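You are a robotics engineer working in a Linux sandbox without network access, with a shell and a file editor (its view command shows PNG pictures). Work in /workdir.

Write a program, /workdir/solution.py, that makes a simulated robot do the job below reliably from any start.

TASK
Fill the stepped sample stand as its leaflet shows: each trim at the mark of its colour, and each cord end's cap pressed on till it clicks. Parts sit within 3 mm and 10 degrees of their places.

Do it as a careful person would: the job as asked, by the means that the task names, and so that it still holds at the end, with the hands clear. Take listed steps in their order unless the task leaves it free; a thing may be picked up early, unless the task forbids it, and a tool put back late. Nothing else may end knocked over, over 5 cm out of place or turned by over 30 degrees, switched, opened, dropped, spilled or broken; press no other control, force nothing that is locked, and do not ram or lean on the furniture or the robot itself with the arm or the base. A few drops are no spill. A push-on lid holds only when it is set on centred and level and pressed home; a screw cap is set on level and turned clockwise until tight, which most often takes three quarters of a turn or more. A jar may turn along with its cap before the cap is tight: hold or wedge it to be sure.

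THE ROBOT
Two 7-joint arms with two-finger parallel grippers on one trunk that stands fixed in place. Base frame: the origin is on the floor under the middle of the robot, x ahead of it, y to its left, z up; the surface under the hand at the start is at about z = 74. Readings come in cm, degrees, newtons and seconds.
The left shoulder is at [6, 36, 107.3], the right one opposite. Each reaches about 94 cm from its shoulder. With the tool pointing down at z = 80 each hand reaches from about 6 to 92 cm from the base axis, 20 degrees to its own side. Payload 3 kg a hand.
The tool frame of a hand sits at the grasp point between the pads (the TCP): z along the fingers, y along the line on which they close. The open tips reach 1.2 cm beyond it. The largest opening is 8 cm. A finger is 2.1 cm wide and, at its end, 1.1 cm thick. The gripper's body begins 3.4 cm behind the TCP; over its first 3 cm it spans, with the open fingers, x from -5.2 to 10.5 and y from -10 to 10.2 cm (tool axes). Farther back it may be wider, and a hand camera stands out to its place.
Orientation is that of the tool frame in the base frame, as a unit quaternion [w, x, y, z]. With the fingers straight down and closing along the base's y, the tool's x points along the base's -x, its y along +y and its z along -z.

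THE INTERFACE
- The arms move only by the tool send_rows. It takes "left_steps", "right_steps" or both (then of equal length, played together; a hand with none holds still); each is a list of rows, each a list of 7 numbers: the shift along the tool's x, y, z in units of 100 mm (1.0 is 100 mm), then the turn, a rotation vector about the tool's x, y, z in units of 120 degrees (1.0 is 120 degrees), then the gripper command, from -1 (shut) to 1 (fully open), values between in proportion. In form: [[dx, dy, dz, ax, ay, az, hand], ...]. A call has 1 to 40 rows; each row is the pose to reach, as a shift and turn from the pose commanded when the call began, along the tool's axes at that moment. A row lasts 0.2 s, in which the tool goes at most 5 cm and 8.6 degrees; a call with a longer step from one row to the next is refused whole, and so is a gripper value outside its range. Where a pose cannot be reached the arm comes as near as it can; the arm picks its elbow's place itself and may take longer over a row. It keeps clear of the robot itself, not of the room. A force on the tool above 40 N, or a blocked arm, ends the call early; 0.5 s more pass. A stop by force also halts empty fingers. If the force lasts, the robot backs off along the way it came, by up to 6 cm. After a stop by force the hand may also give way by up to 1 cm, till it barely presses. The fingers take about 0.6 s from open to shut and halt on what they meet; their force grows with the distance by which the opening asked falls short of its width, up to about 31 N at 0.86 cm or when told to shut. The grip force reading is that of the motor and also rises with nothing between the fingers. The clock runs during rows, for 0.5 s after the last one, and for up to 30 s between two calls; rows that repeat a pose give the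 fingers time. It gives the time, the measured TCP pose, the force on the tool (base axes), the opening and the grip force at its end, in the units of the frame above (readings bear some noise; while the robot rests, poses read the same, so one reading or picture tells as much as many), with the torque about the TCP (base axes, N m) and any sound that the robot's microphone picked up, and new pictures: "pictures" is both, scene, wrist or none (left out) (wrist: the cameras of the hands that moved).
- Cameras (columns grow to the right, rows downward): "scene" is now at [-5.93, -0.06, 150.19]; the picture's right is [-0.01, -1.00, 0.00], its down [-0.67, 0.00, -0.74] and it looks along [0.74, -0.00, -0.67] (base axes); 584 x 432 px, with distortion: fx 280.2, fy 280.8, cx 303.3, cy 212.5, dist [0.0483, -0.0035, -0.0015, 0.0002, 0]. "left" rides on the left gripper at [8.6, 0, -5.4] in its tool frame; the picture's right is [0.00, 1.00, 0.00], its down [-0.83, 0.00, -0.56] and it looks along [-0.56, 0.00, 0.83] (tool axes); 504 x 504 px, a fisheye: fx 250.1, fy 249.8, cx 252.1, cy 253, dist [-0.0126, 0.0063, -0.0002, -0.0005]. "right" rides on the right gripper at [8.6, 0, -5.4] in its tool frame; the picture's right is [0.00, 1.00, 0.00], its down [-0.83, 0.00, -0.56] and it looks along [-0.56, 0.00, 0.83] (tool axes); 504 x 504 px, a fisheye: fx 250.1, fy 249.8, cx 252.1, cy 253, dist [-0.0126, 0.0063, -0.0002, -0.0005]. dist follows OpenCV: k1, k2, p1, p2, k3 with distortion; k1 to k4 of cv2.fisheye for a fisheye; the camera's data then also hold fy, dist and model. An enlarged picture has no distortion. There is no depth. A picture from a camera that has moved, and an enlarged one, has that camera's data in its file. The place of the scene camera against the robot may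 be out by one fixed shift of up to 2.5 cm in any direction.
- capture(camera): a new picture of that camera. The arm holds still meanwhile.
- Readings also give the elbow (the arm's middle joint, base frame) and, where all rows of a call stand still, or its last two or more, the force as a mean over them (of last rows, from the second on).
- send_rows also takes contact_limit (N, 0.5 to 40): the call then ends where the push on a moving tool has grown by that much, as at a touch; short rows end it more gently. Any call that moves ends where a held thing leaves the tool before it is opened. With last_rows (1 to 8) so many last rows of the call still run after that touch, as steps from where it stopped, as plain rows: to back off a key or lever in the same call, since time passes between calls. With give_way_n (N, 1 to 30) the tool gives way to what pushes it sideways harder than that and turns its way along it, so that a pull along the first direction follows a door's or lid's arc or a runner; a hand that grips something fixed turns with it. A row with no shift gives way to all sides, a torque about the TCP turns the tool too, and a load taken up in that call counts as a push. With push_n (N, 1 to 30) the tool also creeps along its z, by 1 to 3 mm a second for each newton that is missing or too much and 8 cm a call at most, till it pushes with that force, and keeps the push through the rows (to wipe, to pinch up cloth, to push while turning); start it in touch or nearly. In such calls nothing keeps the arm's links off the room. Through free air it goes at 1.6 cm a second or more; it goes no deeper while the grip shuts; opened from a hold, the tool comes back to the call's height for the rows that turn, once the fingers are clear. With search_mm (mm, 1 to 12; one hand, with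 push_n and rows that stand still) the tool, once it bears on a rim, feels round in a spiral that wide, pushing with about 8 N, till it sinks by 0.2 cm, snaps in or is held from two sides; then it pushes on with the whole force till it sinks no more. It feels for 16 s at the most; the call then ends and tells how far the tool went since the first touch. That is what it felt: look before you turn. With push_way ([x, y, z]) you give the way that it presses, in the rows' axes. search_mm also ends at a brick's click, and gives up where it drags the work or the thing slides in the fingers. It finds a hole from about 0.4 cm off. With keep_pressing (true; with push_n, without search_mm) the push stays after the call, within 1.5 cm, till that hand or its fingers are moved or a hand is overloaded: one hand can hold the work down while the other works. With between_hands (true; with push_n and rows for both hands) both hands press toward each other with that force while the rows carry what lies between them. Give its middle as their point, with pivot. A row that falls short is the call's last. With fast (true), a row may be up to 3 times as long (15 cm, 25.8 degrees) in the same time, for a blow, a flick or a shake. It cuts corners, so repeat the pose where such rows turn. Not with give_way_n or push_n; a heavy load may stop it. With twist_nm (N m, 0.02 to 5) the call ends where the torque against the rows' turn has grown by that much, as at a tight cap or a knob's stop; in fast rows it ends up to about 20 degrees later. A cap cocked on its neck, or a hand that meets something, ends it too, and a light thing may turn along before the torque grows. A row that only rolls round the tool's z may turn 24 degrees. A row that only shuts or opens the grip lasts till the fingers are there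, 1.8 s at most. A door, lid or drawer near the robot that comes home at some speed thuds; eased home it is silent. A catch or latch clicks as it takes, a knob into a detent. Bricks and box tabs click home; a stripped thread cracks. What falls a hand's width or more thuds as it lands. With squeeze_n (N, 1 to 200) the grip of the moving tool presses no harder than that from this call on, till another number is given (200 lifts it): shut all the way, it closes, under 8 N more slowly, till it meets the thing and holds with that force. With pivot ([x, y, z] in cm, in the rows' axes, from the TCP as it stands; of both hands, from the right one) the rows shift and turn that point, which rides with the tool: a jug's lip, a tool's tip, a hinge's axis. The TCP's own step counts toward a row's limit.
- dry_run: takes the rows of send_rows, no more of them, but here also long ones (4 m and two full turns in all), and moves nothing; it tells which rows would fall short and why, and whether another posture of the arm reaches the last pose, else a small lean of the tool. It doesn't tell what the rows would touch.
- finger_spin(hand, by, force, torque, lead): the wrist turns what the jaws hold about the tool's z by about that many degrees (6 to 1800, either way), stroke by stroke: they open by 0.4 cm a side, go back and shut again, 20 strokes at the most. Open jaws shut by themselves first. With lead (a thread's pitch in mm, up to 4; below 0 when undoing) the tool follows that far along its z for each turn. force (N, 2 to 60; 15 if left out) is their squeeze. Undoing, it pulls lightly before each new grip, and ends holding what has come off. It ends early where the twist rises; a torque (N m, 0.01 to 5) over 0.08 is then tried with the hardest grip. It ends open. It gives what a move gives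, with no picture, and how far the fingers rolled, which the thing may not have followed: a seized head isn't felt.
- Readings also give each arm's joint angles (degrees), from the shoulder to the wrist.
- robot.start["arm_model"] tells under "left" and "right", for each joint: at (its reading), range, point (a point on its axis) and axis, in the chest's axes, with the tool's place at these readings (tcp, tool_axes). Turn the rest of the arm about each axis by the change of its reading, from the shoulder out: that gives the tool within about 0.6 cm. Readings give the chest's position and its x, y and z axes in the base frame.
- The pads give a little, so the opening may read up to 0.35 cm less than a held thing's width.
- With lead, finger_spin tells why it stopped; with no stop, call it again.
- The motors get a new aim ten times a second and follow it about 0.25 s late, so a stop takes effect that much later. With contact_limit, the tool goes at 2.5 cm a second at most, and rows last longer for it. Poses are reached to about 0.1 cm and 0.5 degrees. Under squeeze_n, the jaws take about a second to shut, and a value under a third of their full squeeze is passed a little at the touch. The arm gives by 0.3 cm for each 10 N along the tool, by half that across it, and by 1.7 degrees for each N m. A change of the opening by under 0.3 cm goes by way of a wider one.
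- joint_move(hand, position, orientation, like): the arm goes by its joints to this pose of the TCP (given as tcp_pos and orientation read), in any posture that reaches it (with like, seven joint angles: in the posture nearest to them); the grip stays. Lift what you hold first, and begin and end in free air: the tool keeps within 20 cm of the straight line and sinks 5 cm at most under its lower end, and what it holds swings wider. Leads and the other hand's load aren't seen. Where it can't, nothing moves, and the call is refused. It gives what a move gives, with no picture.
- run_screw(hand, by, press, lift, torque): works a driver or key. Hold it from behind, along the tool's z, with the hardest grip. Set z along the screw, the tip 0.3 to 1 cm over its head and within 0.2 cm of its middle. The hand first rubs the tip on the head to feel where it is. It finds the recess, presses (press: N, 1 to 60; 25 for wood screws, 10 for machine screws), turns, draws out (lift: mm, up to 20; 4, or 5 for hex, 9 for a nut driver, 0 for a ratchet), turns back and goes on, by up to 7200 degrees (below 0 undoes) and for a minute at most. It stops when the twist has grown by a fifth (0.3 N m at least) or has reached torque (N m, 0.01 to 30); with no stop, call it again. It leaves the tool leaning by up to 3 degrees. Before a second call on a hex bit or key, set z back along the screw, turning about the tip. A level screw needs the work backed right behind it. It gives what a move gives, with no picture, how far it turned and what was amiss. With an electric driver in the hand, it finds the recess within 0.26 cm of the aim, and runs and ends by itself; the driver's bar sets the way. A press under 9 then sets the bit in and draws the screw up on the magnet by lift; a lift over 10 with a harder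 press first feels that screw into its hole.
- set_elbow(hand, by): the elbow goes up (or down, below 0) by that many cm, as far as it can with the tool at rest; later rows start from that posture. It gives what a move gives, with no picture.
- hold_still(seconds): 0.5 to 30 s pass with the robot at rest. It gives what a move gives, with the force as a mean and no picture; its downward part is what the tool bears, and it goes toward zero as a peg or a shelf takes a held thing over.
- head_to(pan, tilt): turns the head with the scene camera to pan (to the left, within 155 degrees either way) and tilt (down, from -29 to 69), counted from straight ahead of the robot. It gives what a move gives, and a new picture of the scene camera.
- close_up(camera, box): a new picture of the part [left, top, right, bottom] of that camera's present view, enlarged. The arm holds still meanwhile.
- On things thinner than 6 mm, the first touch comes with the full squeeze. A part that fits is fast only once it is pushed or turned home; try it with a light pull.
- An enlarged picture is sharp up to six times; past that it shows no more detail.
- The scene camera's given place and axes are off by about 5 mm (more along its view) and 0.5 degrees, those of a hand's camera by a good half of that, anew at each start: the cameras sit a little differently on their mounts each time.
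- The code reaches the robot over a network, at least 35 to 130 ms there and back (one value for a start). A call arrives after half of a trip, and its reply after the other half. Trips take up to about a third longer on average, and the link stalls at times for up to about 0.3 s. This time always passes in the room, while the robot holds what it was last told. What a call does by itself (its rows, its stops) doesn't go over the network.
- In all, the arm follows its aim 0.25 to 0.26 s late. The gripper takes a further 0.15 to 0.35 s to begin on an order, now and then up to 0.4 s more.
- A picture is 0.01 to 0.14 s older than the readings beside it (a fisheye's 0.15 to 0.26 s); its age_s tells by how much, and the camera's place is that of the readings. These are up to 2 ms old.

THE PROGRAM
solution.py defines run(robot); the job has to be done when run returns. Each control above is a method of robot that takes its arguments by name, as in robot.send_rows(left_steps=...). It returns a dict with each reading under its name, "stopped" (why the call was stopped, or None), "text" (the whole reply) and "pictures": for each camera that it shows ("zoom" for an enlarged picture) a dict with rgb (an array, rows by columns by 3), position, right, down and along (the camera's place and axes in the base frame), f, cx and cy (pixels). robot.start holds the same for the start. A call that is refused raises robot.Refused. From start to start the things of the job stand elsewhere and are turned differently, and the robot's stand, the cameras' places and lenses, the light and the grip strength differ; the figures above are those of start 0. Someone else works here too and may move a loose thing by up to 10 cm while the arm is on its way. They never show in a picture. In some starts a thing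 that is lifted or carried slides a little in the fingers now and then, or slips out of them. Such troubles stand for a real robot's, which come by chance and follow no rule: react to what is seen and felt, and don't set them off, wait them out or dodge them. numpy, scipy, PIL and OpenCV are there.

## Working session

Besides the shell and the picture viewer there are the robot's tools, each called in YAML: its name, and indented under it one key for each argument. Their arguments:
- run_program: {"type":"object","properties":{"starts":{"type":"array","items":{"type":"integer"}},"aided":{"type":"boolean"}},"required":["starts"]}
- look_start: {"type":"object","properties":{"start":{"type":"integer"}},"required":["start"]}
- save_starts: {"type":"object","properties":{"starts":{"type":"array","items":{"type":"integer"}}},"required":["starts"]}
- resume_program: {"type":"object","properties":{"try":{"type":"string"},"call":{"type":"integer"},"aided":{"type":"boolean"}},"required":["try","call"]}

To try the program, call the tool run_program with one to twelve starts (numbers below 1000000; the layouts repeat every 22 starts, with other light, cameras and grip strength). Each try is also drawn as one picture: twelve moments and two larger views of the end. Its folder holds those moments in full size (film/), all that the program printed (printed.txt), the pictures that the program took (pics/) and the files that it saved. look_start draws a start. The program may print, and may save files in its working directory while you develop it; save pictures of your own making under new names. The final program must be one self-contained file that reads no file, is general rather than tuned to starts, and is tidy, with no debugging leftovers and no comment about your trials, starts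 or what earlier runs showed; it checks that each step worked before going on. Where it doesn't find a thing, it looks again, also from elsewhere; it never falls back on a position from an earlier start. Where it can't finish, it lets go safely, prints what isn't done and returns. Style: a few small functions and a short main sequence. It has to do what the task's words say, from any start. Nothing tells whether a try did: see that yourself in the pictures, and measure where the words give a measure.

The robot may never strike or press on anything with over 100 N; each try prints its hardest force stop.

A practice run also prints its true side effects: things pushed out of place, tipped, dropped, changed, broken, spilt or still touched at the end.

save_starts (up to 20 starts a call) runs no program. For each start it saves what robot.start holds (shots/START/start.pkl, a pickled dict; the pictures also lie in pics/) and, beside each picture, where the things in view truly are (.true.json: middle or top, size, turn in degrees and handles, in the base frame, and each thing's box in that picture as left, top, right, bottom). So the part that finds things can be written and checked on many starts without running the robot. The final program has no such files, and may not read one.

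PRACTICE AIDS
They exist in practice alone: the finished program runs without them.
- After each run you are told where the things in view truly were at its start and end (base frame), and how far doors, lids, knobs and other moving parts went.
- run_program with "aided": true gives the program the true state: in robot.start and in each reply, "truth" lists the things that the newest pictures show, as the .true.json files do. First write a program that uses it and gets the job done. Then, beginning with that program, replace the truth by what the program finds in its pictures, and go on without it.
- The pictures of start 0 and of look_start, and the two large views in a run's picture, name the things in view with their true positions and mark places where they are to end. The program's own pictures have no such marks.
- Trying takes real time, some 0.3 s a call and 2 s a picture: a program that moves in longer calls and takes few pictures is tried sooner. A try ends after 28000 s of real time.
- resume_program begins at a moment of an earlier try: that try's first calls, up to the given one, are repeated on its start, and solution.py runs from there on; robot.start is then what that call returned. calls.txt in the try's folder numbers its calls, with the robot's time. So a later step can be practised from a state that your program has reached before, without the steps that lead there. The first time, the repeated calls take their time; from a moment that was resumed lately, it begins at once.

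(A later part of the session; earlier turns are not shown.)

```bash
cd /workdir; sed -n 330,700p dev/sol.py
```

```text
        return pose(np.clip(offset(crops, placed(frame, part.shape)), -1, 1)) @ frame

    def start(tilt):
        guesses = [guess(turn(0, 0, yaw) @ turn(*tilt)) for yaw in range(0, 360, 15)]
        return max(guesses, key=lambda frame: overlap(crops, placed(frame, part.shape)))

    tilts = [(0, angle, 0) for angle in range(0, 181, 30)] + [(angle, 0, 0) for angle in (45, 90, 135) if part.flat]
    fits = [fit(crops, part.shape, start(tilt), (1, 1, 1, 30, 30, 30), (8, 4, 2)) for tilt in tilts]
    return max(fits, key=lambda result: result[1])


# ---------------------------------------------------------------- one arm

class Arm:
    """An arm with its hand camera. `stand` is where this arm's own readings put the stand."""

    def __init__(self, robot, side):
        self.robot, self.side, self.sign = robot, side, 1 if side == "left" else -1
        self.reply, self.shoulder = robot.start, np.array([6, 36 * self.sign, 107.3])
        self.aim, self.opening, self.span, self.heard = self.pose, 8.0, 0.0, ""
        self.mount, self.balance, self.stand = np.zeros(6), np.ones(3), None

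    @property
    def pose(self):
        w, x, y, z = self.reply[self.side + "_orientation"]
        return pose(self.reply[self.side + "_tcp_pos"], Rotation.from_quat([x, y, z, w]).as_matrix())

    @property
    def gap(self):
        return self.reply[self.side + "_finger_gap"]

    def move(self, *targets, step=4.0, opening=None, rest=1, **options):
        """Goes straight through the poses; tells whether it got to the last."""
        self.opening = self.opening if opening is None else opening
        path = [self.aim]
        for target, step in zip(targets, np.broadcast_to(step, len(targets))):
            last, way = path[-1], inv(path[-1]) @ target
            count = int(max(norm(way[:3, 3]) / step, norm(rotvec(way)) / 8)) + 1
            path += [last @ pose(way[:3, 3] * k, turn(*rotvec(way) * k)) for k in np.arange(1, count + 1) / count]
        path, size = path[1:] + path[-1:] * rest, 40 if options else 22
        return all(self.send(path[first:first + size], options) for first in range(0, len(path), size))

    def rows(self, path):
        ways = [inv(self.aim) @ target for target in path]
        return {self.side + "_steps": [np.r_[way[:3, 3] / 10, rotvec(way) / 120, self.opening / 4 - 1].round(6).tolist()
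                                       for way in ways]}

    def send(self, path, options):
        """Plays the poses as rows, and keeps track of the pose that the arm is left aiming at."""
        self.reply = self.robot.send_rows(**self.rows(path), **options)
        self.heard += "".join(line for line in self.reply["text"].splitlines() if line.startswith("heard"))
        error = inv(path[-1]) @ self.pose
        strayed = norm(error[:3, 3]) > 0.8 or norm(rotvec(error)) > 1.5
        self.aim = self.pose if strayed or options else path[-1]
        return not self.reply["stopped"]

    def ease(self, target, limit):
        """Comes down on a pose gently. After such a move the reading tells well what the arm is aiming at."""
        return self.move(raised(target, 0.7), target, step=(0.35, 0.1), rest=0, contact_limit=limit)

    def touch_down(self, clear, most):
        """Goes down, slowly after the `clear` way, till it touches something; tells whether it did."""
        return not self.move(raised(self.aim, -clear), raised(self.aim, -most), step=(0.2, 0.08), rest=0, contact_limit=3)

    def holds(self):
        return self.opening == 0 and self.gap > max(self.span - 0.6, 0.2)

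    def let_go(self):
        self.move(self.aim, opening=self.span + 0.9, rest=2)
        self.move(raised(self.aim, HOVER), step=1.5)

    def reaches(self, path):
        return "every row is in reach" in self.robot.dry_run(**self.rows(path))["text"]

    def rise(self):
        """Goes up into free air, if need be with the hand more in line with the forearm."""
        (x, y, _), rotation = self.aim[:3, 3], self.aim[:3, :3]
        forearm = self.aim[:3, 3] - self.reply[self.side + "_elbow"]
        lean = np.degrees(np.cross(rotation[:, 2], forearm / norm(forearm)))
        for share in (0, 0.5, 1, 1.5):
            path = [pose((ahead, y, HIGH), turn(*lean * share) @ rotation) for ahead in (x, min(x, 72))]
            if self.reaches(path):
                break
        self.move(*path)
        if self.pose[2, 3] < HIGH - 4:
            raise Trouble("the arm cannot rise")

    def unwind(self, target):
        """Rises and goes by the joints towards a pose, into a posture that leaves the wrist room to all sides."""
        self.rise()
        steeper = turn(*np.degrees(np.cross(target[:3, 2], (0, 0, -0.6)))) @ target[:3, :3]
        roll = (44 + self.sign * heading(target @ spun(180))) % 360 - 209
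        with suppress(self.robot.Refused):
            self.reply = self.robot.joint_move(
                hand=self.side, position=[min(float(target[0, 3]), 72), float(target[1, 3]), HIGH],
                orientation=np.roll(Rotation.from_matrix(steeper).as_quat(), 1).tolist(),
                like=[0, 35, 0, 110, 0, 25, min(float(roll), 115)])
            self.aim = self.pose

    def go_over(self, target, height, options):
        """Goes up to that height, across and down to a pose, if the arm can as it stands; tells whether it did."""
        path = [raised(end, max(height - end[2, 3], 0)) for end in (self.aim, target)] + [target]
        if height < HIGH and norm(rotvec(inv(self.aim) @ target)) > 75 or not self.reaches(path):
            return False
        for way in (path, [target], [target]):
            if not self.move(*way, **options):
                raise Trouble(self.reply["stopped"])
            miss = norm(self.aim[:3, 3] - target[:3, 3])
            if not 0.4 < miss < 2.5:
                break
        return miss <= 0.4

    def travel(self, target, height, **options):
        """Goes to a pose, keeping the TCP at that height or over it on the way."""
        if not self.go_over(target, height, options):
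            self.unwind(target)
            if not self.go_over(target, HIGH, options):
                raise Trouble("out of reach")

    def hang_over(self, x, y, z):
        """Brings the open hand to a point, leaning the more the farther out that is, so that the wrist stays bent."""
        pitch = 1.15 * (norm((x, y) - self.shoulder[:2]) - 42) + 0.8 * (z - 91)
        self.travel(tool((x, y, z), 0, np.clip(pitch, 5, 42)), min(z, 88), opening=8, rest=2)

    def park(self):
        self.hang_over(62, 44 * self.sign, HIGH)

    def view(self, picture):
        a = self.gap / 2
        fingers = np.vstack([block((-1.2, side * (a - 0.1), -1), (1.2, side * (a + 1.5), 1.35)) for side in (-1, 1)])
        return View(picture, self.mount, self.balance, placed(self.pose, fingers))

    def look(self):
        return self.view(self.robot.capture(camera=self.side)["pictures"][self.side])

    def zoom(self, view, centre, radius):
        """An enlarged picture of that part of the present view."""
        half = view.picture["f"] * radius / norm(centre - view.eye)
        middle = np.clip(view.project(centre), half, np.array(view.rgb.shape[1::-1]) - half)
        reply = self.robot.close_up(camera=self.side, box=[int(v) for v in (*middle - half, *middle + half)])
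        return self.view(reply["pictures"]["zoom"])

    def spare_reach(self, frames):
        """By how much the arm could stretch further at these poses."""
        offset = frames[..., :3, 3] - self.shoulder
        along = (offset * frames[..., :3, 2]).sum(-1)
        return 71.9 - np.hypot(along - 20.7, np.sqrt((offset ** 2).sum(-1) - along ** 2) - 8.8)

    def find_stand(self):
        for x, y in ((75, 9), (68, 2), (76, 18), (60, 12)):
            self.travel(tool((x, y * self.sign, 92)) @ spun(180), HIGH)
            view = self.look()
            stand = search_stand(view, pose((x, 0, TABLE_Z + STEP_HEIGHT)), 14, 21)
            if len(see_marks(view, stand)) >= 5:
                return view, stand
        raise Trouble("the stand is not to be seen")

    def calibrate(self):
        """Finds the stand, and the camera's seat and cast, from views on both sides of a half turn of the wrist."""
        view, stand = self.find_stand()
        pictures, side = [view.picture], self.sign
        for x, y, z, yaw, pitch, roll in ((-1, 3, 12, -30, 5, 180), (-9, 12, 17, 0, 0, 90), (0, 7, 13, 0, 15, 0),
                                          (2, 1, 12, -35, 30, 0), (3, 3, 11, 5, 55, 0)):
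            self.move(stand @ tool((x, y * side, z), yaw * side, pitch) @ spun(-roll * side), rest=2)
            pictures.append(self.look().picture)

        def errors(x):
            marks = [mark_errors(View(p, x[:6]), stand @ pose(x[6:9], turn(0, 0, x[9])), found) for p, found in seen]
            return np.r_[np.vstack(marks).ravel(), x[:6] * 0.15, x[8] * 0.5]

        x, self.stand = np.zeros(10), None
        for _ in range(3):
            views = [View(picture, self.mount) for picture in pictures]
            seen = [(v.picture, see_marks(v, search_stand(v, stand, 2.5, 1.5) if self.stand is None else self.stand))
                    for v in views]
            seen = [(picture, found) for picture, found in seen if len(found) >= 3]
            if len(seen) < 3:
                raise Trouble("too few marks show")
            x = least_squares(errors, x, loss="soft_l1", f_scale=0.05).x
            self.mount, self.stand = x[:6], stand @ pose(x[6:9], turn(0, 0, x[9]))
        white = np.median([mark[2] for _, found in seen for mark in found.values()], 0)
        self.balance = white.mean() / white
        return [(number, mark[1] * self.balance) for _, found in seen for number, mark in found.items()]

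    def see_stand(self, view, spot):
        """The stand's pose as this very view has it, going most by the marks near a spot; None if it does not show."""
        for reach, swing, least in ((0, 0, 4), (1.5, 3, 4), (13, 30, 5), (0, 0, 3)):
            stand = search_stand(view, self.stand, reach, swing) if reach else self.stand
            found = see_marks(view, stand)
            if len(found) >= least:
                break
        else:
            return None
        weights = 1 / (1 + norm(placed(stand, MARKS[list(found)]) - spot, axis=1, keepdims=True) / 8)

        def errors(x):
            return np.r_[(mark_errors(view, stand @ pose(x[:3], turn(0, 0, x[3])), found) * weights).ravel(),
                         x * (0.05, 0.05, 0.2, 0.03)]

        x = least_squares(errors, np.zeros(4), loss="soft_l1", f_scale=0.03).x
        return stand @ pose(x[:3], turn(0, 0, x[3]))


# ---------------------------------------------------------------- the job

def grip_on(part, pitch):
    """The hand's pose on an upright part, with the pads' lowest corner in its middle plane."""
    return tool((0, 0, part.low), 0, pitch) @ pose((1.05, 0, -1.2))


def side_grip(part, pitch):
    """The hand's pose on a part that lies, with the pads' deepest corner nearly through to its far side."""
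    angle, edge = np.radians(pitch), 1.05 if pitch > 90 else -1.05
    z = part.waist + np.clip((0.45 if part.flat else 1) * (np.tan(angle) - 1 / np.tan(angle)) / 2, -1.05, 1.05)
    if pitch > 90:
        z = min(z, part.height - 0.15 - 2.1 * np.sin(angle))
    return tool((part.depth / 2 - 0.1, 0, z), 0, pitch) @ pose((edge, 0, -1.2))


def end_grip(part, pitch, side):
    """As `side_grip`, but from the left or the right, with the fingers on the part's foot and top."""
    return pose(part.middle, turn(90 * side, 0, 0)) @ pose((0, 0, -part.waist)) @ side_grip(part, pitch)


def face_grip(part, roll):
    """The hand's pose on a part's front and back, coming that far round from its top."""
    way = turn(roll, 0, 0)
    return pose(part.middle, way) @ tool((0, 0, ((part.shape - part.middle) @ way[:, 2]).max() - 0.1), 90)


def face_grips(part, roll):
    """The grips on a part's front and back round about that roll, each with its cost."""
    return [(face_grip(part, roll + more), abs(more) / 200) for more in range(-75, 76, 15)]


def lying_grips(part):
    """The grips on a part that lies, each with its cost. A flat one may also be taken askew, as it comes round when
    the fingers close, and a round one by its upper half alone."""
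    grips = [(side_grip(part, pitch), abs(pitch - 90) / 200) for pitch in (59, 70, 90, 110, 125, 134)]
    grips += [(end_grip(part, pitch, side), 0.6 - pitch / 200) for pitch in (45, 60, 75, 90) for side in (-1, 1)]
    skews = [pose(part.middle, turn(angle, 0, 0)) @ pose(-part.middle) for angle in (-30, -15, 15, 30)]
    grips += ([(skew @ grip, cost + norm(rotvec(skew)) / 100) for grip, cost in grips for skew in skews] if part.flat
              else [(grip @ pose((0, 0, -0.7)), cost + 0.2) for grip, cost in grips])
    return [(grip @ spun(roll), cost) for grip, cost in grips for roll in (0, 180)]


def hand_boxes(width):
    """One half of a hand that is about to close on that width: the finger in three boxes, body, back and camera."""
    a = width / 2
    return np.array([[(-1.05, a, 0.2), (1.05, a + 1.8, 1.2)], [(-1.05, a, -1.2), (1.05, a + 2.4, 0.2)],
                     [(-1.3, a, -3.4), (1.3, a + 3.2, -1.2)], [(-3.2, -1, -12), (3.2, 10.2, -3.3)],
                     [(-5.2, -1, -8.3), (0, 4, -4.5)], [(0, -1, -8), (9.8, 3, -4.85)]])


def clearance(hand, width, points):
    """The least distance between a hand and the points."""
    boxes = hand_boxes(width)
    local = placed(inv(hand), points[norm(points - hand[:3, 3], axis=1) < 14])[:, None]
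    local[..., 1] = np.abs(local[..., 1])
    return norm(local - np.clip(local, boxes[:, 0], boxes[:, 1]), axis=-1).min(initial=9)


def headroom(hand, width, stand):
    """The least height of a hand over the table and the steps. The fingertips, which may touch, count as higher."""
    corners = np.vstack([block(*box)[0] for box in hand_boxes(width)])
    corners = placed(hand, np.vstack([corners, corners * (1, -1, 1)]))
    return (corners[:, 2] - level(stand, corners) + 0.5 * (np.arange(96) % 48 < 16)).min()


def merit_of(option):
    return round(option[0], 3)


class Job:
    def __init__(self, robot):
        self.arms = [Arm(robot, "left"), Arm(robot, "right")]
        self.busy, self.parts, self.colours, self.woodwork = None, [], [], []

    def use(self, arm):
        if self.busy not in (None, arm):
            self.busy.park()
        self.busy = arm
        return arm

    def read_stand(self):
        inks = []
        for arm in self.arms:
            arm.move(pose((55, 40 * arm.sign, 100), arm.aim[:3, :3]))
        for arm in self.arms[::-1]:
            inks += self.use(arm).calibrate()
        if len({number for number, _ in inks}) < len(MARKS):
            raise Trouble("not all the marks can be read")
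        self.colours = [name_colour(np.median([ink for n, ink in inks if n == k], 0)) for k in range(len(MARKS))]
        self.parts = list_parts(self.colours)

    def follow_stand(self, arm, view, spot):
        """Keeps up with the stand, which is loose, and with what is on it; gives its pose as the view has it."""
        stand = arm.see_stand(view, spot)
        if stand is None:
            return arm.stand
        shift = raised(stand, arm.stand[2, 3] - stand[2, 3]) @ inv(arm.stand)
        for other in self.arms:
            other.stand = shift @ other.stand
        for part in self.parts:
            if part.on_stand:
                part.pose = shift @ part.pose
        return stand

    def mishap(self, part, trouble):
        """Notes what went wrong with a part, and drops the places of the loose ones near it, which may have moved."""
        print(f"{part}: {trouble}")
        part.upset, part.on_stand, part.done = True, False, False
        for other in self.parts:
            if not other.on_stand and other.tries < TRIES and norm(other.whereabouts - part.whereabouts) < 25:
                other.pose = None

    # ------------------------------------------------------------ finding parts

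    def masks(self, arm, view, part, *hidden):
        """Where a view shows the part's colour, and where that tells something: not on its like that is known."""
        known = [placed(arm.stand, mark + block((-0.7, -1.3, 0), (0.7, 1.3, 0)))
                 for mark, colour in zip(MARKS, self.colours) if colour == part.colour]
        if part.colour == "black":
            aside = placed(inv(arm.stand), view.eye)[1] / (STAND_HALF_WIDTH - 1)
            flanks = [FLANK * (1, side, 1) for side in (-1, 1) if side * aside > 1]
            known += [view.fingers] + [placed(arm.stand, shaded) for shaded in (RISERS, *flanks)]
        for other in self.parts:
            if other is not part and other.pose is not None and other.colour == part.colour:
                known.append(placed(arm.stand @ other.home, other.shape * (1.05, 1.05, 1)) if other.done
                             else placed(other.pose, other.shape * (1.15, 1.15, 1.05)))
            if part.colour == "black" and other.kind != "cap":
                known.append(placed(arm.stand @ other.home, other.holder()[None] * (1.35, 1.07, 1.15)))
        return view, view.likeness(part.colour), 1 - view.silhouette(*known, *hidden)

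    def crops(self, arm, views, part, spot):
        """The masks round a spot; the stand tells nothing where it hides one that lies beside it."""
        def hidden(view):
            here, there = placed(inv(arm.stand), np.array([view.eye, spot]))[:, 1]
            return [placed(arm.stand, STEPS)] * bool(here * np.sign(there) < STAND_HALF_WIDTH < abs(there))

        return [self.masks(arm, view.crop(spot, part.width / 2 + 1.5), part, *hidden(view)) for view in views]

    def support(self, arm, views, spot):
        """The height on which a thing at that spot rests, and whether that is a board's."""
        z, t = level(arm.stand, spot), np.linspace(0, 2 * np.pi, 40)
        around = np.c_[spot[0] + 1.8 * np.cos(t), spot[1] + 1.8 * np.sin(t), z + BOARD_HEIGHT + 0 * t][None]
        wooden = z < TABLE_Z + 1 and np.mean([view.sample(around, view.likeness("wood")) for view in views]) > 0.3
        return z + BOARD_HEIGHT * wooden, wooden

    def spots(self, arm, views, part, centre, reach):
        """The middles of the patches on which all views agree that they have the part's colour."""
        low, high = centre[:2] - reach, centre[:2] + reach
        axes = np.arange(*np.clip((low[0], high[0]), *TABLE_X), 0.2), np.arange(low[1], high[1], 0.2)
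        grid = np.stack(np.meshgrid(*axes, TABLE_Z + np.arange(0.1, 8.5, 0.25), indexing="ij"), -1)
        votes = [view.sample(grid.reshape(len(grid), -1, 3), seen * care)
                 for view, seen, care in (self.masks(arm, view, part) for view in views)]
        labels = ndimage.label(np.min(votes, 0).reshape(grid.shape[:3]) > 0.5, np.ones((3, 3, 3)))[0]
        sizes = np.bincount(labels.ravel())
        return [grid[labels == k].mean(0) for k in np.argsort(-sizes) if 30 < sizes[k] < 14000 and k]

    def match(self, arm, views, part, spot):
        """The upright pose in which the part best explains the patch at a spot: (score, pose, depth in a collar)."""
        crops = self.crops(arm, views, part, spot)
        z, wooden = self.support(arm, views, spot)
        part.sunk = 0.6 if wooden and part.kind not in ("cap", "bead") else 0.0
        ray = spot - np.mean([view.eye for view in views], 0)
        spot = spot + ray * (z + (part.sunk + part.height) / 2 - spot[2]) / ray[2]
        guesses = [pose((*spot[:2], z), turn(0, 0, yaw)) for yaw in (range(-90, 90, 12) if part.flat else [0])]
        start = max(guesses, key=lambda guess: overlap(crops, placed(guess, part.showing())))
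        frame, score = fit(crops, part.showing(), start, (1, 1, 0, 0, 0, 20 * part.flat), (6, 2))
        if not part.flat:  # a bell and its cap differ more in height than in outline
```

```bash
cd /workdir; sed -n 700,1070p dev/sol.py
```

```text
        if not part.flat:  # a bell and its cap differ more in height than in outline
            score -= np.clip(abs(offset(crops, placed(frame, part.showing()))[2] - 0.2) - 0.35, 0, 1) / 2
        return score, frame, part.sunk

    def match_any_way(self, arm, views, part, spot):
        """As `match`, but the part may also have fallen over."""
        upright = self.match(arm, views, part, spot)
        crops = self.crops(arm, views, part, spot)
        frame, score = fit_fallen(crops, part, spot)
        score, frame, sunk = upright if upright[0] > score - 0.04 else (score, frame, 0.0)
        if part.kind == "cap" and abs(frame[2, 2]) > 0.87:
            if shows_plug(views[1], placed(frame, part.middle) + (0, 0, 0.6)) == (frame[2, 2] > 0):
                frame = part.upended(frame)
        return score, frame, sunk

    def vacant(self, spot):
        return all(norm(placed(part.pose, part.middle) - spot) > 1.45 for part in self.parts if part.pose is not None)

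    def note(self, matches):
        """Takes the good matches for the parts' poses: first those that bear out a former place, then the best."""
        for part, score, frame, sunk in sorted(matches, key=lambda m: (norm(m[2][:2, 3] - m[0].whereabouts) > 0.5, -m[1])):
            least = 0.6 if part.upset and part.colour == "black" else 0.65
            if score > least and part.pose is None and self.vacant(placed(frame, part.middle)):
                part.pose, part.sunk, part.whereabouts = frame, sunk, frame[:2, 3]
                part.stranded = max(other[2, 2] for other in part.alike(frame)) < 0.87
                part.upset |= part.stranded

    def note_boards(self, arm, views, spot):
        """Takes what shows of a board round a spot for an obstacle, halfway up its thickness."""
        x, y = np.meshgrid(*spot[:2, None] + np.arange(-5, 5, 0.4))
        tops = np.stack([x, y, 0 * x + arm.stand[2, 3] - STEP_HEIGHT + BOARD_HEIGHT], -1)
        wooden = np.median([view.sample(tops, view.likeness("wood")) for view in views], 0) > 0.5
        self.woodwork.append(tops[wooden] - (0, 0, BOARD_HEIGHT / 2))

    def inspect(self, arm, wanted, spot):
        """Looks closely at a spot from three sides, for the wanted part or a missing one of its colour."""
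        views = []
        for offset in ((-11, -12), (-5, 0), (-11, 12)):
            arm.hang_over(*spot[:2] + offset, TABLE_Z + 12)
            views.append(arm.zoom(arm.look(), spot, wanted.width / 2 + 2.5))
        self.note_boards(arm, views, spot)
        spot = [*self.spots(arm, views, wanted, spot, (4, 4)), spot][0]
        self.note([(part, *self.match_any_way(arm, views, part, spot)) for part in self.parts
                   if part.pose is None and part.colour == wanted.colour])

    def survey(self, wanted, centre, back, least):
        """Looks round a spot from two sides for all parts whose place is not known, and closer at what has the
        `least` likeness to the wanted one."""
        arm, views = self.use(self.arms[int(centre[1] < 0)]), []
        for aside in (-6, 6):
            arm.hang_over(centre[0] - back, centre[1] + aside, TABLE_Z + 17.5)
            views.append(arm.look())
        spots = {part: self.spots(arm, views, part, centre, (19, 14)) for part in self.parts if part.pose is None}
        self.note([(part, *self.match(arm, views, part, spot)) for part in spots if not part.upset for spot in spots[part]])
        hunches = [(self.match_any_way(arm, views, wanted, spot)[0], spot) for spot in spots[wanted][:12]
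                   if wanted.pose is None and self.vacant(spot)]
        for score, spot in sorted(hunches, key=lambda hunch: -hunch[0]):
            if score > least and wanted.pose is None:
                with suppress(Trouble):
                    self.inspect(arm, wanted, spot)

    def find(self, part):
        """Searches the table for a part, outwards from where it was last; then again, harder and from other viewpoints."""
        for back, least in ((9, 0.68 if part.colour == "black" else 0.45), (3, 0.4)):
            for centre in sorted(LOOKOUTS, key=lambda centre: norm(centre - part.whereabouts)):
                with suppress(Trouble):
                    self.survey(part, centre, back, least)
                if part.pose is not None:
                    return
        print(f"{part}: it is not to be seen")
        part.tries = TRIES

    def close_look(self, arm, view, part, guess, slack):
        centre, radius = placed(guess, part.showing().mean((0, 1))), part.width / 2 + 1.3
        crop = arm.zoom(view, centre, radius).crop(centre, radius)
        return fit([self.masks(arm, crop, part)], part.showing(), guess, slack)

    # ------------------------------------------------------------ planning

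    def obstacles(self, arm, part):
        """Points on the steps and the other parts; for an upset part, which may lie low, also on boards and holders."""
        x, y = np.meshgrid(np.arange(STEP_EDGES[1], STEP_EDGES[3], 0.8), np.linspace(-1, 1, 37) * STAND_HALF_WIDTH)
        points = [placed(arm.stand, np.c_[x.ravel(), y.ravel(), STEP_HEIGHT * (1 + (x.ravel() > STEP_EDGES[2]))])]
        for other in self.parts:
            own_bell = part.kind == "cap" and other.kind == "bell" and other.colour == part.colour and other.done
            if other is not part and other.pose is not None and (part.stranded or not own_bell):
                points += [placed(other.pose, other.shape * (1, narrow, 1)).reshape(-1, 3)
                           for narrow in ((1, 0.5, 0) if other.flat else (1,))]
            if part.upset and other.kind != "cap" and (part.stranded or other is not part):
                points.append(placed(arm.stand @ other.home, other.holder()))
        return np.vstack(points + (self.woodwork if part.upset else []))

    def merit(self, arm, part, frame, grip, points):
        """How well a grip suits the hand with the part in that pose: 1 is ample, under 0 too tight."""
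        hand = frame @ grip
        reach, twist = arm.spare_reach(hand), heading(hand @ spun(180)) * arm.sign
        if reach < 0 or hand[2, 2] > -0.4 or abs(twist) > 95 and not part.stranded:
            return -np.inf
        board = placed(frame, part.shape)[..., 2].min() - level(arm.stand, placed(frame, part.middle))
        room = min(clearance(hand, part.span(grip), points),
                   headroom(hand, part.span(grip), arm.stand) - np.clip(board, 0, BOARD_HEIGHT))
        awkward = 0.2 * (-100 < twist < -45) if part.stranded else abs(twist) / 500 + max(abs(twist) - 46, 0) / 50
        tried = sum(norm(hand[:3, 3] - past[:3, 3]) < 0.7 and abs(hand[:3, 1] @ past[:3, 1]) > 0.9
                    for past in part.past_grips)
        return min(reach / 1.5, (room - 0.1) / 0.5, 1) - awkward - 0.3 * tried

    def plan(self, part, start, seats, grips):
        """The best way from a pose to one of the seats, given in the stand's frame: (merit, arm, grip, start, seat)."""
        options = []
        for arm in self.arms:
            points = self.obstacles(arm, part)
            for grip, cost in grips:
                (first, source), (second, goal) = (
                    max(((self.merit(arm, part, frame, grip, points), frame) for frame in frames),
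                        key=merit_of, default=(-np.inf, start))
                    for frames in (part.alike(start), [arm.stand @ seat for seat in seats]))
                merit = min(first, second) - cost - abs(start[1, 3] - 30 * arm.sign) / 1000
                options.append((merit, arm, grip, source, inv(arm.stand) @ goal))
        return max(options, key=merit_of)

    def route(self, part):
        """The next move of an upright part: home, or into a free slot from which the other hand can take it home."""
        grips = [(grip_on(part, pitch), abs(pitch - 25) / 200) for pitch in range(16, 54, 2)]
        options = [self.plan(part, part.pose, part.alike(part.home), grips)]
        if options[0][0] < 0 and part.flat:
            for other in self.parts:
                slot = self.arms[0].stand @ other.home
                if other.flat and other is not part and other.width >= part.width and self.vacant(placed(slot, part.middle)):
                    merit, *way = self.plan(part, part.pose, [other.home], grips)
                    merit = min(merit, self.plan(part, slot, [part.home], grips)[0]) - (other.width - part.width) / 10
                    options.append((merit, *way))
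        return max(options, key=merit_of)

    def rescue_stages(self, part):
        """The places, with the grips for them, by way of which a stranded part gets onto its foot, the quickest first:
        the edge of a step, past which the hand can hang down; the open table; there with its top to the robot; or
        there on its head."""
        stand, points = self.arms[0].stand, self.obstacles(self.arms[0], part)
        perches = [pose((STEP_EDGES[step] + (0.35 if part.flat else 0.85), y, step * STEP_HEIGHT))
                   for step in (1, 0, 2) for y in sorted(range(-10, 11, 2), key=abs)]
        perches = [perch for perch in perches if clearance(stand @ perch @ grip_on(part, 42), part.width, points) > 0.4]
        sites = [pose((x, y, -STEP_HEIGHT)) for x in (-7, -10, -13) for y in sorted(range(-12, 13, 2), key=abs)]
        sites = [site for site in sites if clearance(stand @ site @ grip_on(part, 42), part.width, points) > 0.7]

        def on_table(tilts, yaws=(0, 180)):
            frames = [pose(rotation=turn(0, 0, yaw) @ turn(*tilt, 0)) for tilt in tilts for yaw in yaws]
            seats = [site @ raised(frame, -placed(frame, part.shape)[..., 2].min()) for frame in frames for site in sites]
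            return [seat for seat in seats if norm(points - placed(stand @ seat, part.middle), axis=1).min() > 3]

        yield perches, [(side_grip(part, 59), 0)]
        yield on_table([(0, 0), (30, 0), (-30, 0)] if part.flat else [(0, 0)]), face_grips(part, 0)
        yield on_table([(0, 90), (0, 108)], [180]), lying_grips(part)
        yield on_table([(180, 0)]), face_grips(part, 180)

    def rescue_route(self, part):
        """The next move of a stranded part: by the first stage that has room enough, else by the one with most."""
        options = []
        for seats, grips in self.rescue_stages(part):
            options.append(self.plan(part, part.pose, seats, grips))
            if options[-1][0] > 0.05:
                break
        return max(options, key=merit_of)

    def next_move(self, part):
        """The route or the rescue of a part; one that stands counts as stranded if the rescue is the safer."""
        if part.stranded:
            return self.rescue_route(part)
        route = self.route(part)
        if route[0] > -0.1 or not part.upset:
            return route
        part.stranded = True
        rescue = self.rescue_route(part)
        part.stranded = rescue[0] > route[0]
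        return rescue if part.stranded else route

    def safe_height(self, arm, part, target, below):
        """The TCP's height for going to a target with something that reaches `below` it."""
        points = self.obstacles(arm, part)
        line = np.linspace(arm.aim[:2, 3], target[:2, 3], 25)
        near = norm(points[:, None, :2] - line, axis=-1).min(1) < (14 if part.stranded else 7)
        return points[near, 2].max(initial=TABLE_Z + 4) + 1.0 + below + 2 * part.stranded

    # ------------------------------------------------------------ moving parts

    def pick(self, arm, part, grip):
        """Takes the part; gives its pose in the hand."""
        arm.span = part.span(grip)
        for _ in range(3):
            hover = raised(part.pose @ grip, HOVER)
            arm.travel(hover, self.safe_height(arm, part, hover, 3), opening=arm.span + 1.2, rest=2)
            guess = part.pose
            part.pose, score = self.close_look(arm, arm.look(), part, guess, (1, 1, 0, 0, 0, 20 * part.flat))
            if score < 0.45:
                raise Trouble("it is no longer where it was")
            if norm(part.pose[:3, 3] - guess[:3, 3]) < 0.5:
                break
        target = part.pose @ grip
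        arm.move(raised(target, HOVER - 0.3), rest=0)
        reached = arm.ease(raised(target, 0.7), 7) and arm.ease(target, 4)
        if arm.pose[2, 3] < target[2, 3] + (0.6 if part.stranded and not part.flat else 0.3):
            arm.move(raised(arm.aim, 0 if reached else 0.06), opening=0, rest=2)
        if not (0.55 * arm.span if part.stranded and part.flat else arm.span - 0.35) < arm.gap < arm.span + 0.35:
            arm.let_go()
            raise Trouble("the fingers did not get round it")
        arm.span = min(arm.span, arm.gap + 0.15)
        if part.sunk and not part.on_stand:
            self.woodwork.append(placed(part.pose, np.minimum(part.holder(), (9, 9, part.sunk))))
        part.sunk, part.on_stand, held = 0.0, False, inv(arm.pose) @ part.pose
        arm.move(raised(arm.aim, 1.2), step=0.15, rest=0)
        return held

    def carry(self, arm, part, held, frame):
        """Brings the held part to a pose."""
        target = frame @ inv(held)
        if arm.holds():
            arm.travel(target, self.safe_height(arm, part, target, target[2, 3] - frame[2, 3] + 0.5), rest=2)
        if not arm.holds():
            raise Trouble("it slipped out")

    def line_up(self, arm, part, held, seat, sag=0.01):
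        """Looks at the held part and the stand together; gives the part's pose in the hand, and that of the seat."""
        aside = np.copysign(STAND_HALF_WIDTH + 3, seat[1, 3]) - seat[1, 3] if part.colour == "black" else 0
        self.carry(arm, part, held, arm.stand @ pose((0 if part.flat else -3, aside, part.entry + 1.3)) @ seat)
        view = arm.look()
        goal = self.follow_stand(arm, view, placed(arm.stand, seat[:3, 3])) @ seat
        frame, score = self.close_look(arm, view, part, arm.pose @ held, (0.3, 0.05, sag, 1, 4 if part.flat else 1, 1))
        return (inv(arm.pose) @ frame if score > 0.6 else held), goal

    def feel_foot(self, arm, part, held, seat):
        """Touches the mark before a seat with the held part; gives its pose in the hand, put right in height."""
        ground = arm.stand @ pose((-2.2, 0, 0)) @ seat
        self.carry(arm, part, held, raised(ground, 1.8))
        if not arm.touch_down(0.8, 3.0):
            return held
        frame = arm.pose @ held
        return inv(arm.pose) @ raised(frame, ground[2, 3] - frame[2, 3])

    def lower(self, arm, part, target):
        """Lowers the held part to a pose of the hand, feeling round if it lands on a rim; tells whether it is in."""
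        def home():
            return "snap" in arm.heard if part.kind == "cap" else arm.pose[2, 3] - target[2, 3] < 0.2

        arm.heard, down = "", (target[:3, :3].T @ (0, 0, -1)).tolist()
        arm.move(raised(target, part.entry + 1.3), step=1.5, rest=0)
        if arm.ease(raised(target, part.entry + 0.45), 6):
            arm.move(raised(target, part.entry + 0.15), raised(target, -1.4), step=0.09, rest=0,
                     contact_limit=14 if part.kind == "cap" else 6)
        if not arm.holds():
            raise Trouble("it slipped out")
        if not home():
            arm.move(arm.aim, rest=2, push_n=20 if part.kind == "cap" else 12, search_mm=3.5, push_way=down)
        return home()

    def insert(self, arm, part, held, seat):
        """Carries the held part to a seat and puts it in, aiming anew each time that it stays out."""
        for attempt in range(6):
            if attempt in (2, 4):
                self.view_seat(arm, seat)
            if attempt and part.kind != "cap":
                held = self.feel_foot(arm, part, held, seat)
            held, goal = self.line_up(arm, part, held, seat, 0.2 if attempt and part.kind == "cap" else 0.01)
            if self.lower(arm, part, goal @ inv(held)):
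                return
            arm.move(raised(goal @ inv(held), part.entry + 1.3), step=0.2, rest=0)
        raise Trouble("it does not go in")

    def set_down(self, arm, part, held, seat):
        """Carries the held part to a free place, and down till it rests there."""
        held, goal = self.line_up(arm, part, held, seat) if seat[2, 3] >= 0 else (held, arm.stand @ seat)
        self.carry(arm, part, held, raised(goal, 1.5))
        arm.touch_down(0.8, 2.5)

    def put_back(self, arm, part, held, source):
        """Brings the held part to rest where it came from or, failing that, where the hand is."""
        with suppress(Trouble):
            self.carry(arm, part, held, raised(source, 2))
        arm.touch_down(0.5, arm.aim[2, 3] - TABLE_Z)

    def view_seat(self, arm, seat):
        """Draws back to where a seat and the marks round it show well; gives the view, and the seat's pose in it."""
        spot = placed(arm.stand, seat[:3, 3])
        arm.travel(tool(spot + (-12, 0, 7), 0, 30), spot[2] + 6, rest=2)
        view = arm.look()
        return view, self.follow_stand(arm, view, spot) @ seat

    def check(self, arm, part, seat):
        """Looks whether the part stands in a seat."""
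        view, goal = self.view_seat(arm, seat)
        part.sunk = 0.0 if part.kind == "bead" else part.entry
        frame, score = self.close_look(arm, view, part, goal, (1, 1, 0, 0, 0, 10 * part.flat))
        if score < 0.45 or norm(frame[:3, 3] - goal[:3, 3]) > 0.5:
            raise Trouble("it did not stay in its place")
        part.pose, part.on_stand, part.done = goal, True, norm(seat[:3, 3] - part.home[:3, 3]) < 0.1
        part.whereabouts = goal[:2, 3]

    def shift(self, part):
        """One move of a part. Where it was left is looked at afterwards."""
        merit, arm, grip, source, seat = self.next_move(part)
        if merit < -0.7:
            raise Trouble("no hand can get at it")
        part.pose = source
        part.past_grips.append(source @ grip)
        held = self.pick(self.use(arm), part, grip)
        try:
            (self.set_down if part.stranded else self.insert)(arm, part, held, seat)
        except Trouble:
            if arm.holds():
                self.put_back(arm, part, held, part.pose)
            raise
        finally:
            arm.let_go()
            part.whereabouts = arm.aim[:2, 3]
        if part.stranded:
            part.pose, part.upset = None, True
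        else:
            self.check(arm, part, seat)
        part.past_grips.pop()

    # ------------------------------------------------------------ the steps

    def fill(self, kind):
        """Puts in all the parts of a kind: first any that is astray on the stand, then from the nearest on."""
        def waiting():
            return [part for number, part in enumerate(self.parts) if part.kind == kind and not part.done
                    and part.tries < TRIES and (kind != "cap" or self.parts[number - 3].done)]

        def order(part):
            return level(self.arms[0].stand, part.pose[:3, 3]) < TABLE_Z + 1, part.tries, part.pose[0, 3]

        while waiting():
            lost = [part for part in self.parts if part.pose is None and part.tries < TRIES]
            if lost:
                self.find(lost[0])
                continue
            part = min(waiting(), key=order)
            part.tries += 1
            try:
                self.shift(part)
            except Trouble as trouble:
                self.mishap(part, trouble)

    def look_over(self):
        """Looks whether all that was put in is still in its place; what is not gets some more tries."""
        for number, part in enumerate(self.parts):
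            capped = part.kind == "bell" and self.parts[number + 3].done
            try:
                if part.done and not capped:
                    self.check(self.busy, part, part.home)
            except Trouble as trouble:
                self.mishap(part, trouble)
            part.tries = TRIES // 2

    def undone(self):
        return [str(part) for part in self.parts if not part.done]


def run(robot):
    job = Job(robot)
    try:
        job.read_stand()
    except Trouble as trouble:
        print(f"Nothing is put in, as the stand cannot be read: {trouble}")
    for _ in range(2):
        if job.undone():
            for kind in ("D-ring", "slider", "bell", "cap", "bead"):
                job.fill(kind)
            job.look_over()
    with suppress(Trouble):
        job.busy.park()
    if job.undone():
        print("Not in place:", ", ".join(job.undone()))
```

```bash
cd /workdir; cat dev/dbg.py; cat dev/exp5.py; cat dev/mk.sh dev/rs2.sh dev/summ.py dev/ed.py dev/seg.sh; ls runs | tail -30; ls runs/028_start0
```

```text
# ================= DEBUG =================
import pickle as _pk, time as _time, traceback as _tb, functools as _ft
_LOGF=None; _N=[0]; _TILES=[]; _REC=[]; _T=[0.0]; _TRUTH=[None]; _DRY=['']
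def _log(*a):
    global _LOGF
    if _LOGF is None: _LOGF=open('dbg.txt','w')
    print('#%d'%_N[0],*a,file=_LOGF,flush=True)
np.set_printoptions(precision=2,suppress=True,linewidth=200)
class _Proxy:
    def __init__(s,r): s.r=r; s.start=r.start; s.Refused=r.Refused
    def __getattr__(s,n):
        f=getattr(s.r,n)
        def g(**k):
            r=f(**k); _N[0]+=1; _T[0]=r.get('t',_T[0])
            if r.get('truth'): _TRUTH[0]=r['truth']
            if n=='dry_run': _DRY[0]=r['text'].replace('\n',' '); return r
            h=[l for l in r['text'].splitlines() if l.startswith('heard')]
            if r.get('stopped') or h:
                side='left' if 'left_steps' in k else 'right'
                _log('   stop',side,(r.get('stopped') or '').replace('the force on the tool','F').replace('the commanded pose','cmd').replace('changed by as much as was asked; cmd now lies on the row\'s line, as far along as the tool got','limit')[11:130],h,np.array(r[side+'_tcp_pos']),'F',np.array(r[side+'_ft_force']),'gap',r[side+'_finger_gap'])
            return r
        return g
def _tile(crop,seen,care,pieces,text):
    im=np.uint8(np.clip(crop.rgb,0,255)); m=np.uint8(np.dstack([seen*255,seen*255,np.maximum(seen*255,(1-care)*150)])*np.where(care>0.5,1,.6)[...,None])
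    cs=cv2.findContours(np.uint8(crop.silhouette(pieces)>.5),cv2.RETR_LIST,cv2.CHAIN_APPROX_NONE)[0]; cv2.drawContours(m,cs,-1,(255,0,255))
    t=cv2.resize(np.hstack([im,m]),(280,140),interpolation=cv2.INTER_AREA); cv2.putText(t,text,(2,11),0,.38,(0,255,255)); _TILES.append(t)
_fit=fit; _LAST=[None]
def fit(crops,shape,start,slack,*a):
    r=_fit(crops,shape,start,slack,*a); _LAST[0]=(crops,shape,start,slack,r); return r
def _wrap(cls,name,after):
    f=getattr(cls,name)
    def g(s,*a,**k):
        try: r=f(s,*a,**k)
        except Trouble as e: _log(name,'TROUBLE',e); raise
        after(s,r,*a,**k); return r
    setattr(cls,name,g)
def _cl(s,r,arm,view,part,guess,slack,*a,**k):
    crops,shape,start,_,_=_LAST[0]; D=inv(guess)@r[0]; tag='held' if arm.opening==0 else 'look'
    _log('  ',tag,part,'sc %.2f'%r[1],'d',D[:3,3],rotvec(D).round(1),'at',r[0][:3,3],'gap',arm.gap)
    _tile(*crops[0],placed(r[0],shape),'%d %s %s %.2f'%(_N[0],tag,part.kind,r[1]))
    c=crops[0][0]; z=_ZOOM[0]; tr=min(_TRUTH[0],key=lambda t:norm(t['centre']-placed(r[0],np.array([0,0,part.shape[...,2].max()/2])))) if _TRUTH[0] else None
    if tr: _log('     true',np.array(tr['centre'])-placed(r[0],np.array([0,0,part.shape[...,2].max()/2])),'tilt',tr['tilt'],'yaw',tr['yaw']+90)
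    _REC.append(dict(n=_N[0],tag=tag,kind=part.kind,colour=part.colour,pic={**z.picture,'rgb':cv2.imencode('.png',z.picture['rgb'])[1]},mount=arm.mount,balance=arm.balance,gap=arm.gap,shape=shape,guess=guess,slack=slack,fit=r,tool=arm.pose,stand=arm.stand,local=_LOCAL[0],truth=tr,side=arm.side,
       others=[(p.kind,p.colour,p.pose) for p in s.parts if p is not part],index=s.parts.index(part),colours=s.colours,sunk=part.sunk))
_ZOOM=[None]; _LOCAL=[None]
_wrap(Arm,'zoom',lambda s,r,*a:_ZOOM.__setitem__(0,r))
_wrap(Job,'close_look',_cl)
_wrap(Arm,'calibrate',lambda s,r:_log('cal',s.side,s.mount,s.stand[:3,3],'%.2f'%heading(s.stand)))
def _ss(s,r,v,spot):
    if r is None: _log('   stand NOT SEEN'); _LOCAL[0]=s.stand; return
    _log('   stand',r[:3,3]-s.stand[:3,3],'%.2f'%heading(r),len(see_marks(v,r))); _LOCAL[0]=r
_wrap(Arm,'see_stand',_ss)
_wrap(Job,'lower',lambda s,r,arm,p,T:_log('   LOWER',p,r,arm.pose[:3,3]-T[:3,3],'F',np.array(arm.reply[arm.side+'_ft_force']),arm.heard,[l[-22:] for l in arm.reply['text'].splitlines() if 'first touch' in l],_J(arm)))
_wrap(Job,'feel_foot',lambda s,r,arm,p,held,seat:_log('   FOOT',(arm.pose@r)[:3,3]-(arm.pose@held)[:3,3]))
_wrap(Job,'survey',lambda s,r,w,c,b,l:_log('survey',w,c,b,'t',_T[0]))
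def _tru(p,F):
    if not _TRUTH[0]: return None
    c=placed(F,p.middle); L=[t for t in _TRUTH[0] if p.kind.lower() in t['name']]
    return min(L,key=lambda t:norm(t['centre']-c)) if L else None
def _desc(p,F):
    t=_tru(p,F); c=placed(F,p.middle)
    return '%s tilt %.0f az %.0f hd %.0f'%(c,np.degrees(np.arccos(np.clip(F[2,2],-1,1))),np.degrees(np.arctan2(F[1,2],F[0,2])),heading(F))+(' | true-fit %s tilt %s yaw %s'%(np.array(t['centre'])-c,t['tilt'],t['yaw']) if t else '')
_note=Job.note
def _n(s,M):
    was={m[0] for m in M if m[0].pose is None}; _note(s,M)
    for p,score,F,sunk in M:
        if p in was and p.pose is F: _log('   noted',p,'%.2f'%score,_desc(p,F),'sunk',sunk,'FALLEN'*int(p.stranded))
        elif score>0.55: _log('   unnoted',p,'%.2f'%score,F[:3,3])
Job.note=_n
_INS=[]
def _maw(s,r,arm,views,p,spot):
    _log('   anyway',len(views),p,'%.2f'%r[0],_desc(p,r[1]),'sunk',r[2])
    crops=s.crops(arm,views,p,spot)
    if len(views)==3:
        for c in crops: _tile(*c,placed(r[1],np.maximum(p.shape,[-9,-9,r[2]])),'%d insp %s %.2f'%(_N[0],p.kind,r[0]))
    if len(views)<3 or len(_INS)>=24: return
    _INS.append(dict(n=_N[0],index=s.parts.index(p),colours=s.colours,spot=spot,r=r,truth=_tru(p,r[1]),stand=arm.stand,mount=arm.mount,balance=arm.balance,side=arm.side,poses=[q.pose for q in s.parts],
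        views=[({**v.picture,'rgb':cv2.imencode('.png',v.picture['rgb'])[1]},v.fingers) for v in views]))
    _pk.dump(_INS,open('ins.pkl','wb'))
_wrap(Job,'match_any_way',_maw)
def _rt(tag):
    return lambda s,r,p:_log(tag,p,'%.2f'%r[0],r[1].side,'span %.1f'%p.span(r[2]),'pitch %.0f'%np.degrees(np.arctan2(r[2][0,2],-r[2][2,2])),'cam %+.0f'%(-r[2][1,1]),'from',r[3][:3,3],'%.0f'%heading(r[3]@r[2]@spun(180)),'to',r[4][:3,3],'up %.1f'%r[4][2,2],'%.0f'%heading(r[4]),'t',_T[0])
_wrap(Job,'route',_rt('route')); _wrap(Job,'rescue_route',_rt('rescue'))
_wrap(Job,'shift',lambda s,r,p:None)
_wrap(Arm,'unwind',lambda s,r,T:_log('   UNWIND',s.side,T[:3,3],'%.0f'%heading(T@spun(180)),'->',s.pose[:3,3],_J(s)))
_wrap(Arm,'go_over',lambda s,r,T,h,o:None if r else _log('   no go',s.side,s.pose[:3,3],T[:3,3],'turn %.0f'%norm(rotvec(inv(s.aim)@T)),_J(s),_DRY[0][-260:] if norm(rotvec(inv(s.aim)@T))<=75 else ''))
_wrap(Arm,'touch_down',lambda s,r,*a:_log('   touch',r,s.pose[:3,3]))
_wrap(Job,'set_down',lambda s,r,arm,p,held,seat:_log('   SETDOWN',p,_desc(p,arm.pose@held)))
_wrap(Arm,'move',lambda s,r,*a,**k:_log('   grip',s.gap,s.pose[:3,3],'F',np.array(s.reply[s.side+'_ft_force']),_J(s)) if k.get('opening')==0 else None)
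_J=lambda s:np.int32(s.reply[s.side+'_joint angles'])
_send=Arm.send
def _s(s,path,options):
    r=_send(s,path,options); e=inv(path[-1])@s.pose
    if options: _log('   guard',r,s.pose[:3,3]-path[-1][:3,3]) if r else None
    elif r and (norm(e[:3,3])>0.8 or norm(rotvec(e))>1.5): _log('   OFF',s.side,s.pose[:3,3]-path[-1][:3,3],rotvec(e),_J(s),[l for l in s.reply['text'].splitlines() if 'reach' in l])
    return r
Arm.send=_s
_TR=[0]; _MAXTR=8
class _Abort(BaseException): pass
def _ti(s,*a):
    Exception.__init__(s,*a); _TR[0]+=1
    if _TR[0]>_MAXTR: _log('ABORT at',*a); raise _Abort()
Trouble.__init__=_ti
_run=run
def run(robot):
    t=_time.time()
    try: _run(_Proxy(robot))
    except _Abort: print('abort')
    except Exception: _log(_tb.format_exc()); print('EXC',_tb.format_exc()[-300:])
    _log('NOTE',[(t['name'],t['centre'],t['yaw'],t['tilt']) for t in _TRUTH[0] or [] if t['tilt']>8]) if _TR[0] else None
    _log('end t',_T[0],'real %.0f'%(_time.time()-t))
    _pk.dump(_REC,open('rec.pkl','wb'))
    for k in range(0,len(_TILES),30):
        T=_TILES[k:k+30]; T+=[T[0]*0]*(-len(T)%5)
        cv2.imwrite('tiles%d.jpg'%(k//30),np.vstack([np.hstack(T[i:i+5]) for i in range(0,len(T),5)])[...,::-1])

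import os
_st=int(os.path.basename(os.getcwd()).split('start')[-1]) if 'start' in os.getcwd() else 0
_rng=np.random.default_rng(_st+int(os.path.basename(os.getcwd())[:3])*100 if 'start' in os.getcwd() else 0)
_MAXTR=18; _pick=Job.pick; _lu=Job.line_up
_DROP=[*map(int,_rng.choice(4,2,replace=False)),int(_rng.integers(4,7)),int(_rng.integers(7,16))]
def _dl(s,arm,part,held,seat,*a):
    k=s.parts.index(part)
    if k in _DROP and not part.stranded:
        _DROP.remove(k); target=arm.stand@pose((0 if part.flat else -3,0,part.entry+1.3))@seat@inv(held)
        h=s.safe_height(arm,part,target,3); f=min(_rng.uniform(0.15,1.25),1); A=raised(arm.aim,max(h-arm.aim[2,3],0)); way=inv(A)@(raised(target,max(h-target[2,3],0)) if f<1 else target)
        at=lambda f:A@pose(way[:3,3]*f,turn(*rotvec(way)*f))
        if f==1: arm.travel(target,h); arm.move(arm.aim@pose((0,0,0),turn(0,_rng.choice([-1,1])*_rng.uniform(5,15),0)),opening=part.width+1,rest=2)
        else: arm.move(A,at(max(f-.12,0)),rest=0); arm.move(at(f),step=1.2,opening=part.width+1,rest=1)
        arm.move(arm.aim,opening=0,rest=2); _log('DROP',part,'%.2f'%f,arm.pose[:3,3])
    return _lu(s,arm,part,held,seat,*a)
Job.line_up=_dl
cd /workdir; cat dev/sol.py dev/dbg.py > solution.py; python3 -c "import solution"
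# compact recovery story
for d in "$@"; do echo "== $d"; grep -h "DROP\| noted.*FALLEN\|^#[0-9]* rescue\|shift TROUBLE\|Traceback\|end t" $d/dbg.txt | grep -v "shift TROUBLE it slipped" | sed 's/  */ /g; s/\[ /[/g; s/ \]/]/g; s/ | true.*//; s/ from .* to / to /; s/ cam ..//; s/ t [0-9.]*$//; s/shift TROUBLE/!!/' | grep -v " noted" | cut -c1-${W:-100}; done
import sys,glob,re,numpy as np
np.set_printoptions(precision=2,suppress=True,linewidth=200)
def vec(s): return np.array([float(v) for v in s.split()])
G={};L={};H={}
for d in sorted(sum([glob.glob(p) for p in sys.argv[1:]],[])):
    ls=open(d+'/dbg.txt').read().splitlines(); n=s=0; ev=[]; part=''
    for i,l in enumerate(ls):
        if ' route ' in l: part=' '.join(l.split()[2:4]); kind=part.split()[1]
        if 'LOWER' in l:
            n+=1; s+='ch:' in l or "[' [" in l; e=vec(re.search(r'(?:True|False) \[(.*?)\]',l)[1])
            if 'False' in l: ev.append(l.split()[0]+' '+part+' stuck %s'%e)
            else: L.setdefault(kind,[]).append([*e,'ch:' in l or "[' [" in l])
        if 'FOOT' in l or 'TROUBLE' in l and 'shift' in l or 'NOT SEEN' in l or 'Traceback' in l or 'NOTE' in l: ev.append(' '.join(l.split())[:110])
        if ' grip ' in l and 'guard True' in ls[i-1]: G.setdefault(kind,[]).append(vec(re.search(r'\[(.*?)\]',ls[i-1])[1]))
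        if '   held ' in l:
            sc=float(re.search(r'sc (\S+)',l)[1]); m=re.findall(r'\[(.*?)\]',l); D=vec(m[0]); R=vec(m[1])
            t=vec(re.search(r'\[(.*?)\]',ls[i+1])[1]) if ' true ' in ls[i+1] else None
            if t is not None: H.setdefault(kind,[]).append(t)
            if sc<.8 or abs(D).max()>.22 or abs(R).max()>4 or t is not None and abs(t-[0,.03,.12]).max()>.22: ev.append('%s %s held sc %.2f d %s %s true %s'%(l.split()[0],part,sc,D,R,' '.join(ls[i+1].split()[2:]) if t is not None else ''))
        if '  look ' in l:
            sc=float(re.search(r'sc (\S+)',l)[1]); D=vec(re.findall(r'\[(.*?)\]',l)[0])
            if sc<.62 or abs(D).max()>.5: ev.append(' '.join(l.split())[:70])
        if ' stand [' in l and abs(vec(re.search(r'\[(.*?)\]',l)[1])).max()>.35: ev.append(' '.join(l.split()))
    print(d[5:],'lowers',n,'searches',s,ls[-1]); [print('    ',e) for e in ev]
for name,T in (('grip err',G),('lower',L),('held true-fit',H)):
    print(name,'; '.join('%s %s±%s'%(k,np.mean(v,0),np.std(v,0)[:3]) for k,v in T.items()))
class Ed:
    def __init__(s,f='/workdir/dev/sol.py'): s.f=f; s.t=open(f).read()
    def rep(s,a,b):
        assert s.t.count(a)==1,(s.t.count(a),a); s.t=s.t.replace(a,b)
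    def between(s,a,b,new):
        assert s.t.count(a)==1,(s.t.count(a),a); i=s.t.index(a); j=s.t.index(b,i+1) if b else len(s.t); s.t=s.t[:i]+new+s.t[j:]
    def save(s): open(s.f,'w').write(s.t)
# seg.sh dir from to [width]
awk -v a=$2 -v b=$3 '{n=substr($1,2)+0} n>=a && n<=b' $1/dbg.txt | sed 's/  */ /g; s/\[ /[/g; s/ \]/]/g' | cut -c1-${4:-150}
023_start31
023_start32
023_start33
023_start34
024_start0
024_start1
024_start2
024_start3
024_start4
024_start5
024_start6
024_start7
024_start8
024_start9
025_start35
025_start36
025_start37
025_start38
025_start39
025_start40
027_start0
027_start1
028_start2
028_start3
028_start4
028_start5
028_start6
028_start7
028_start8
028_start9ls: cannot access 'runs/028_start0': No such file or directory
```

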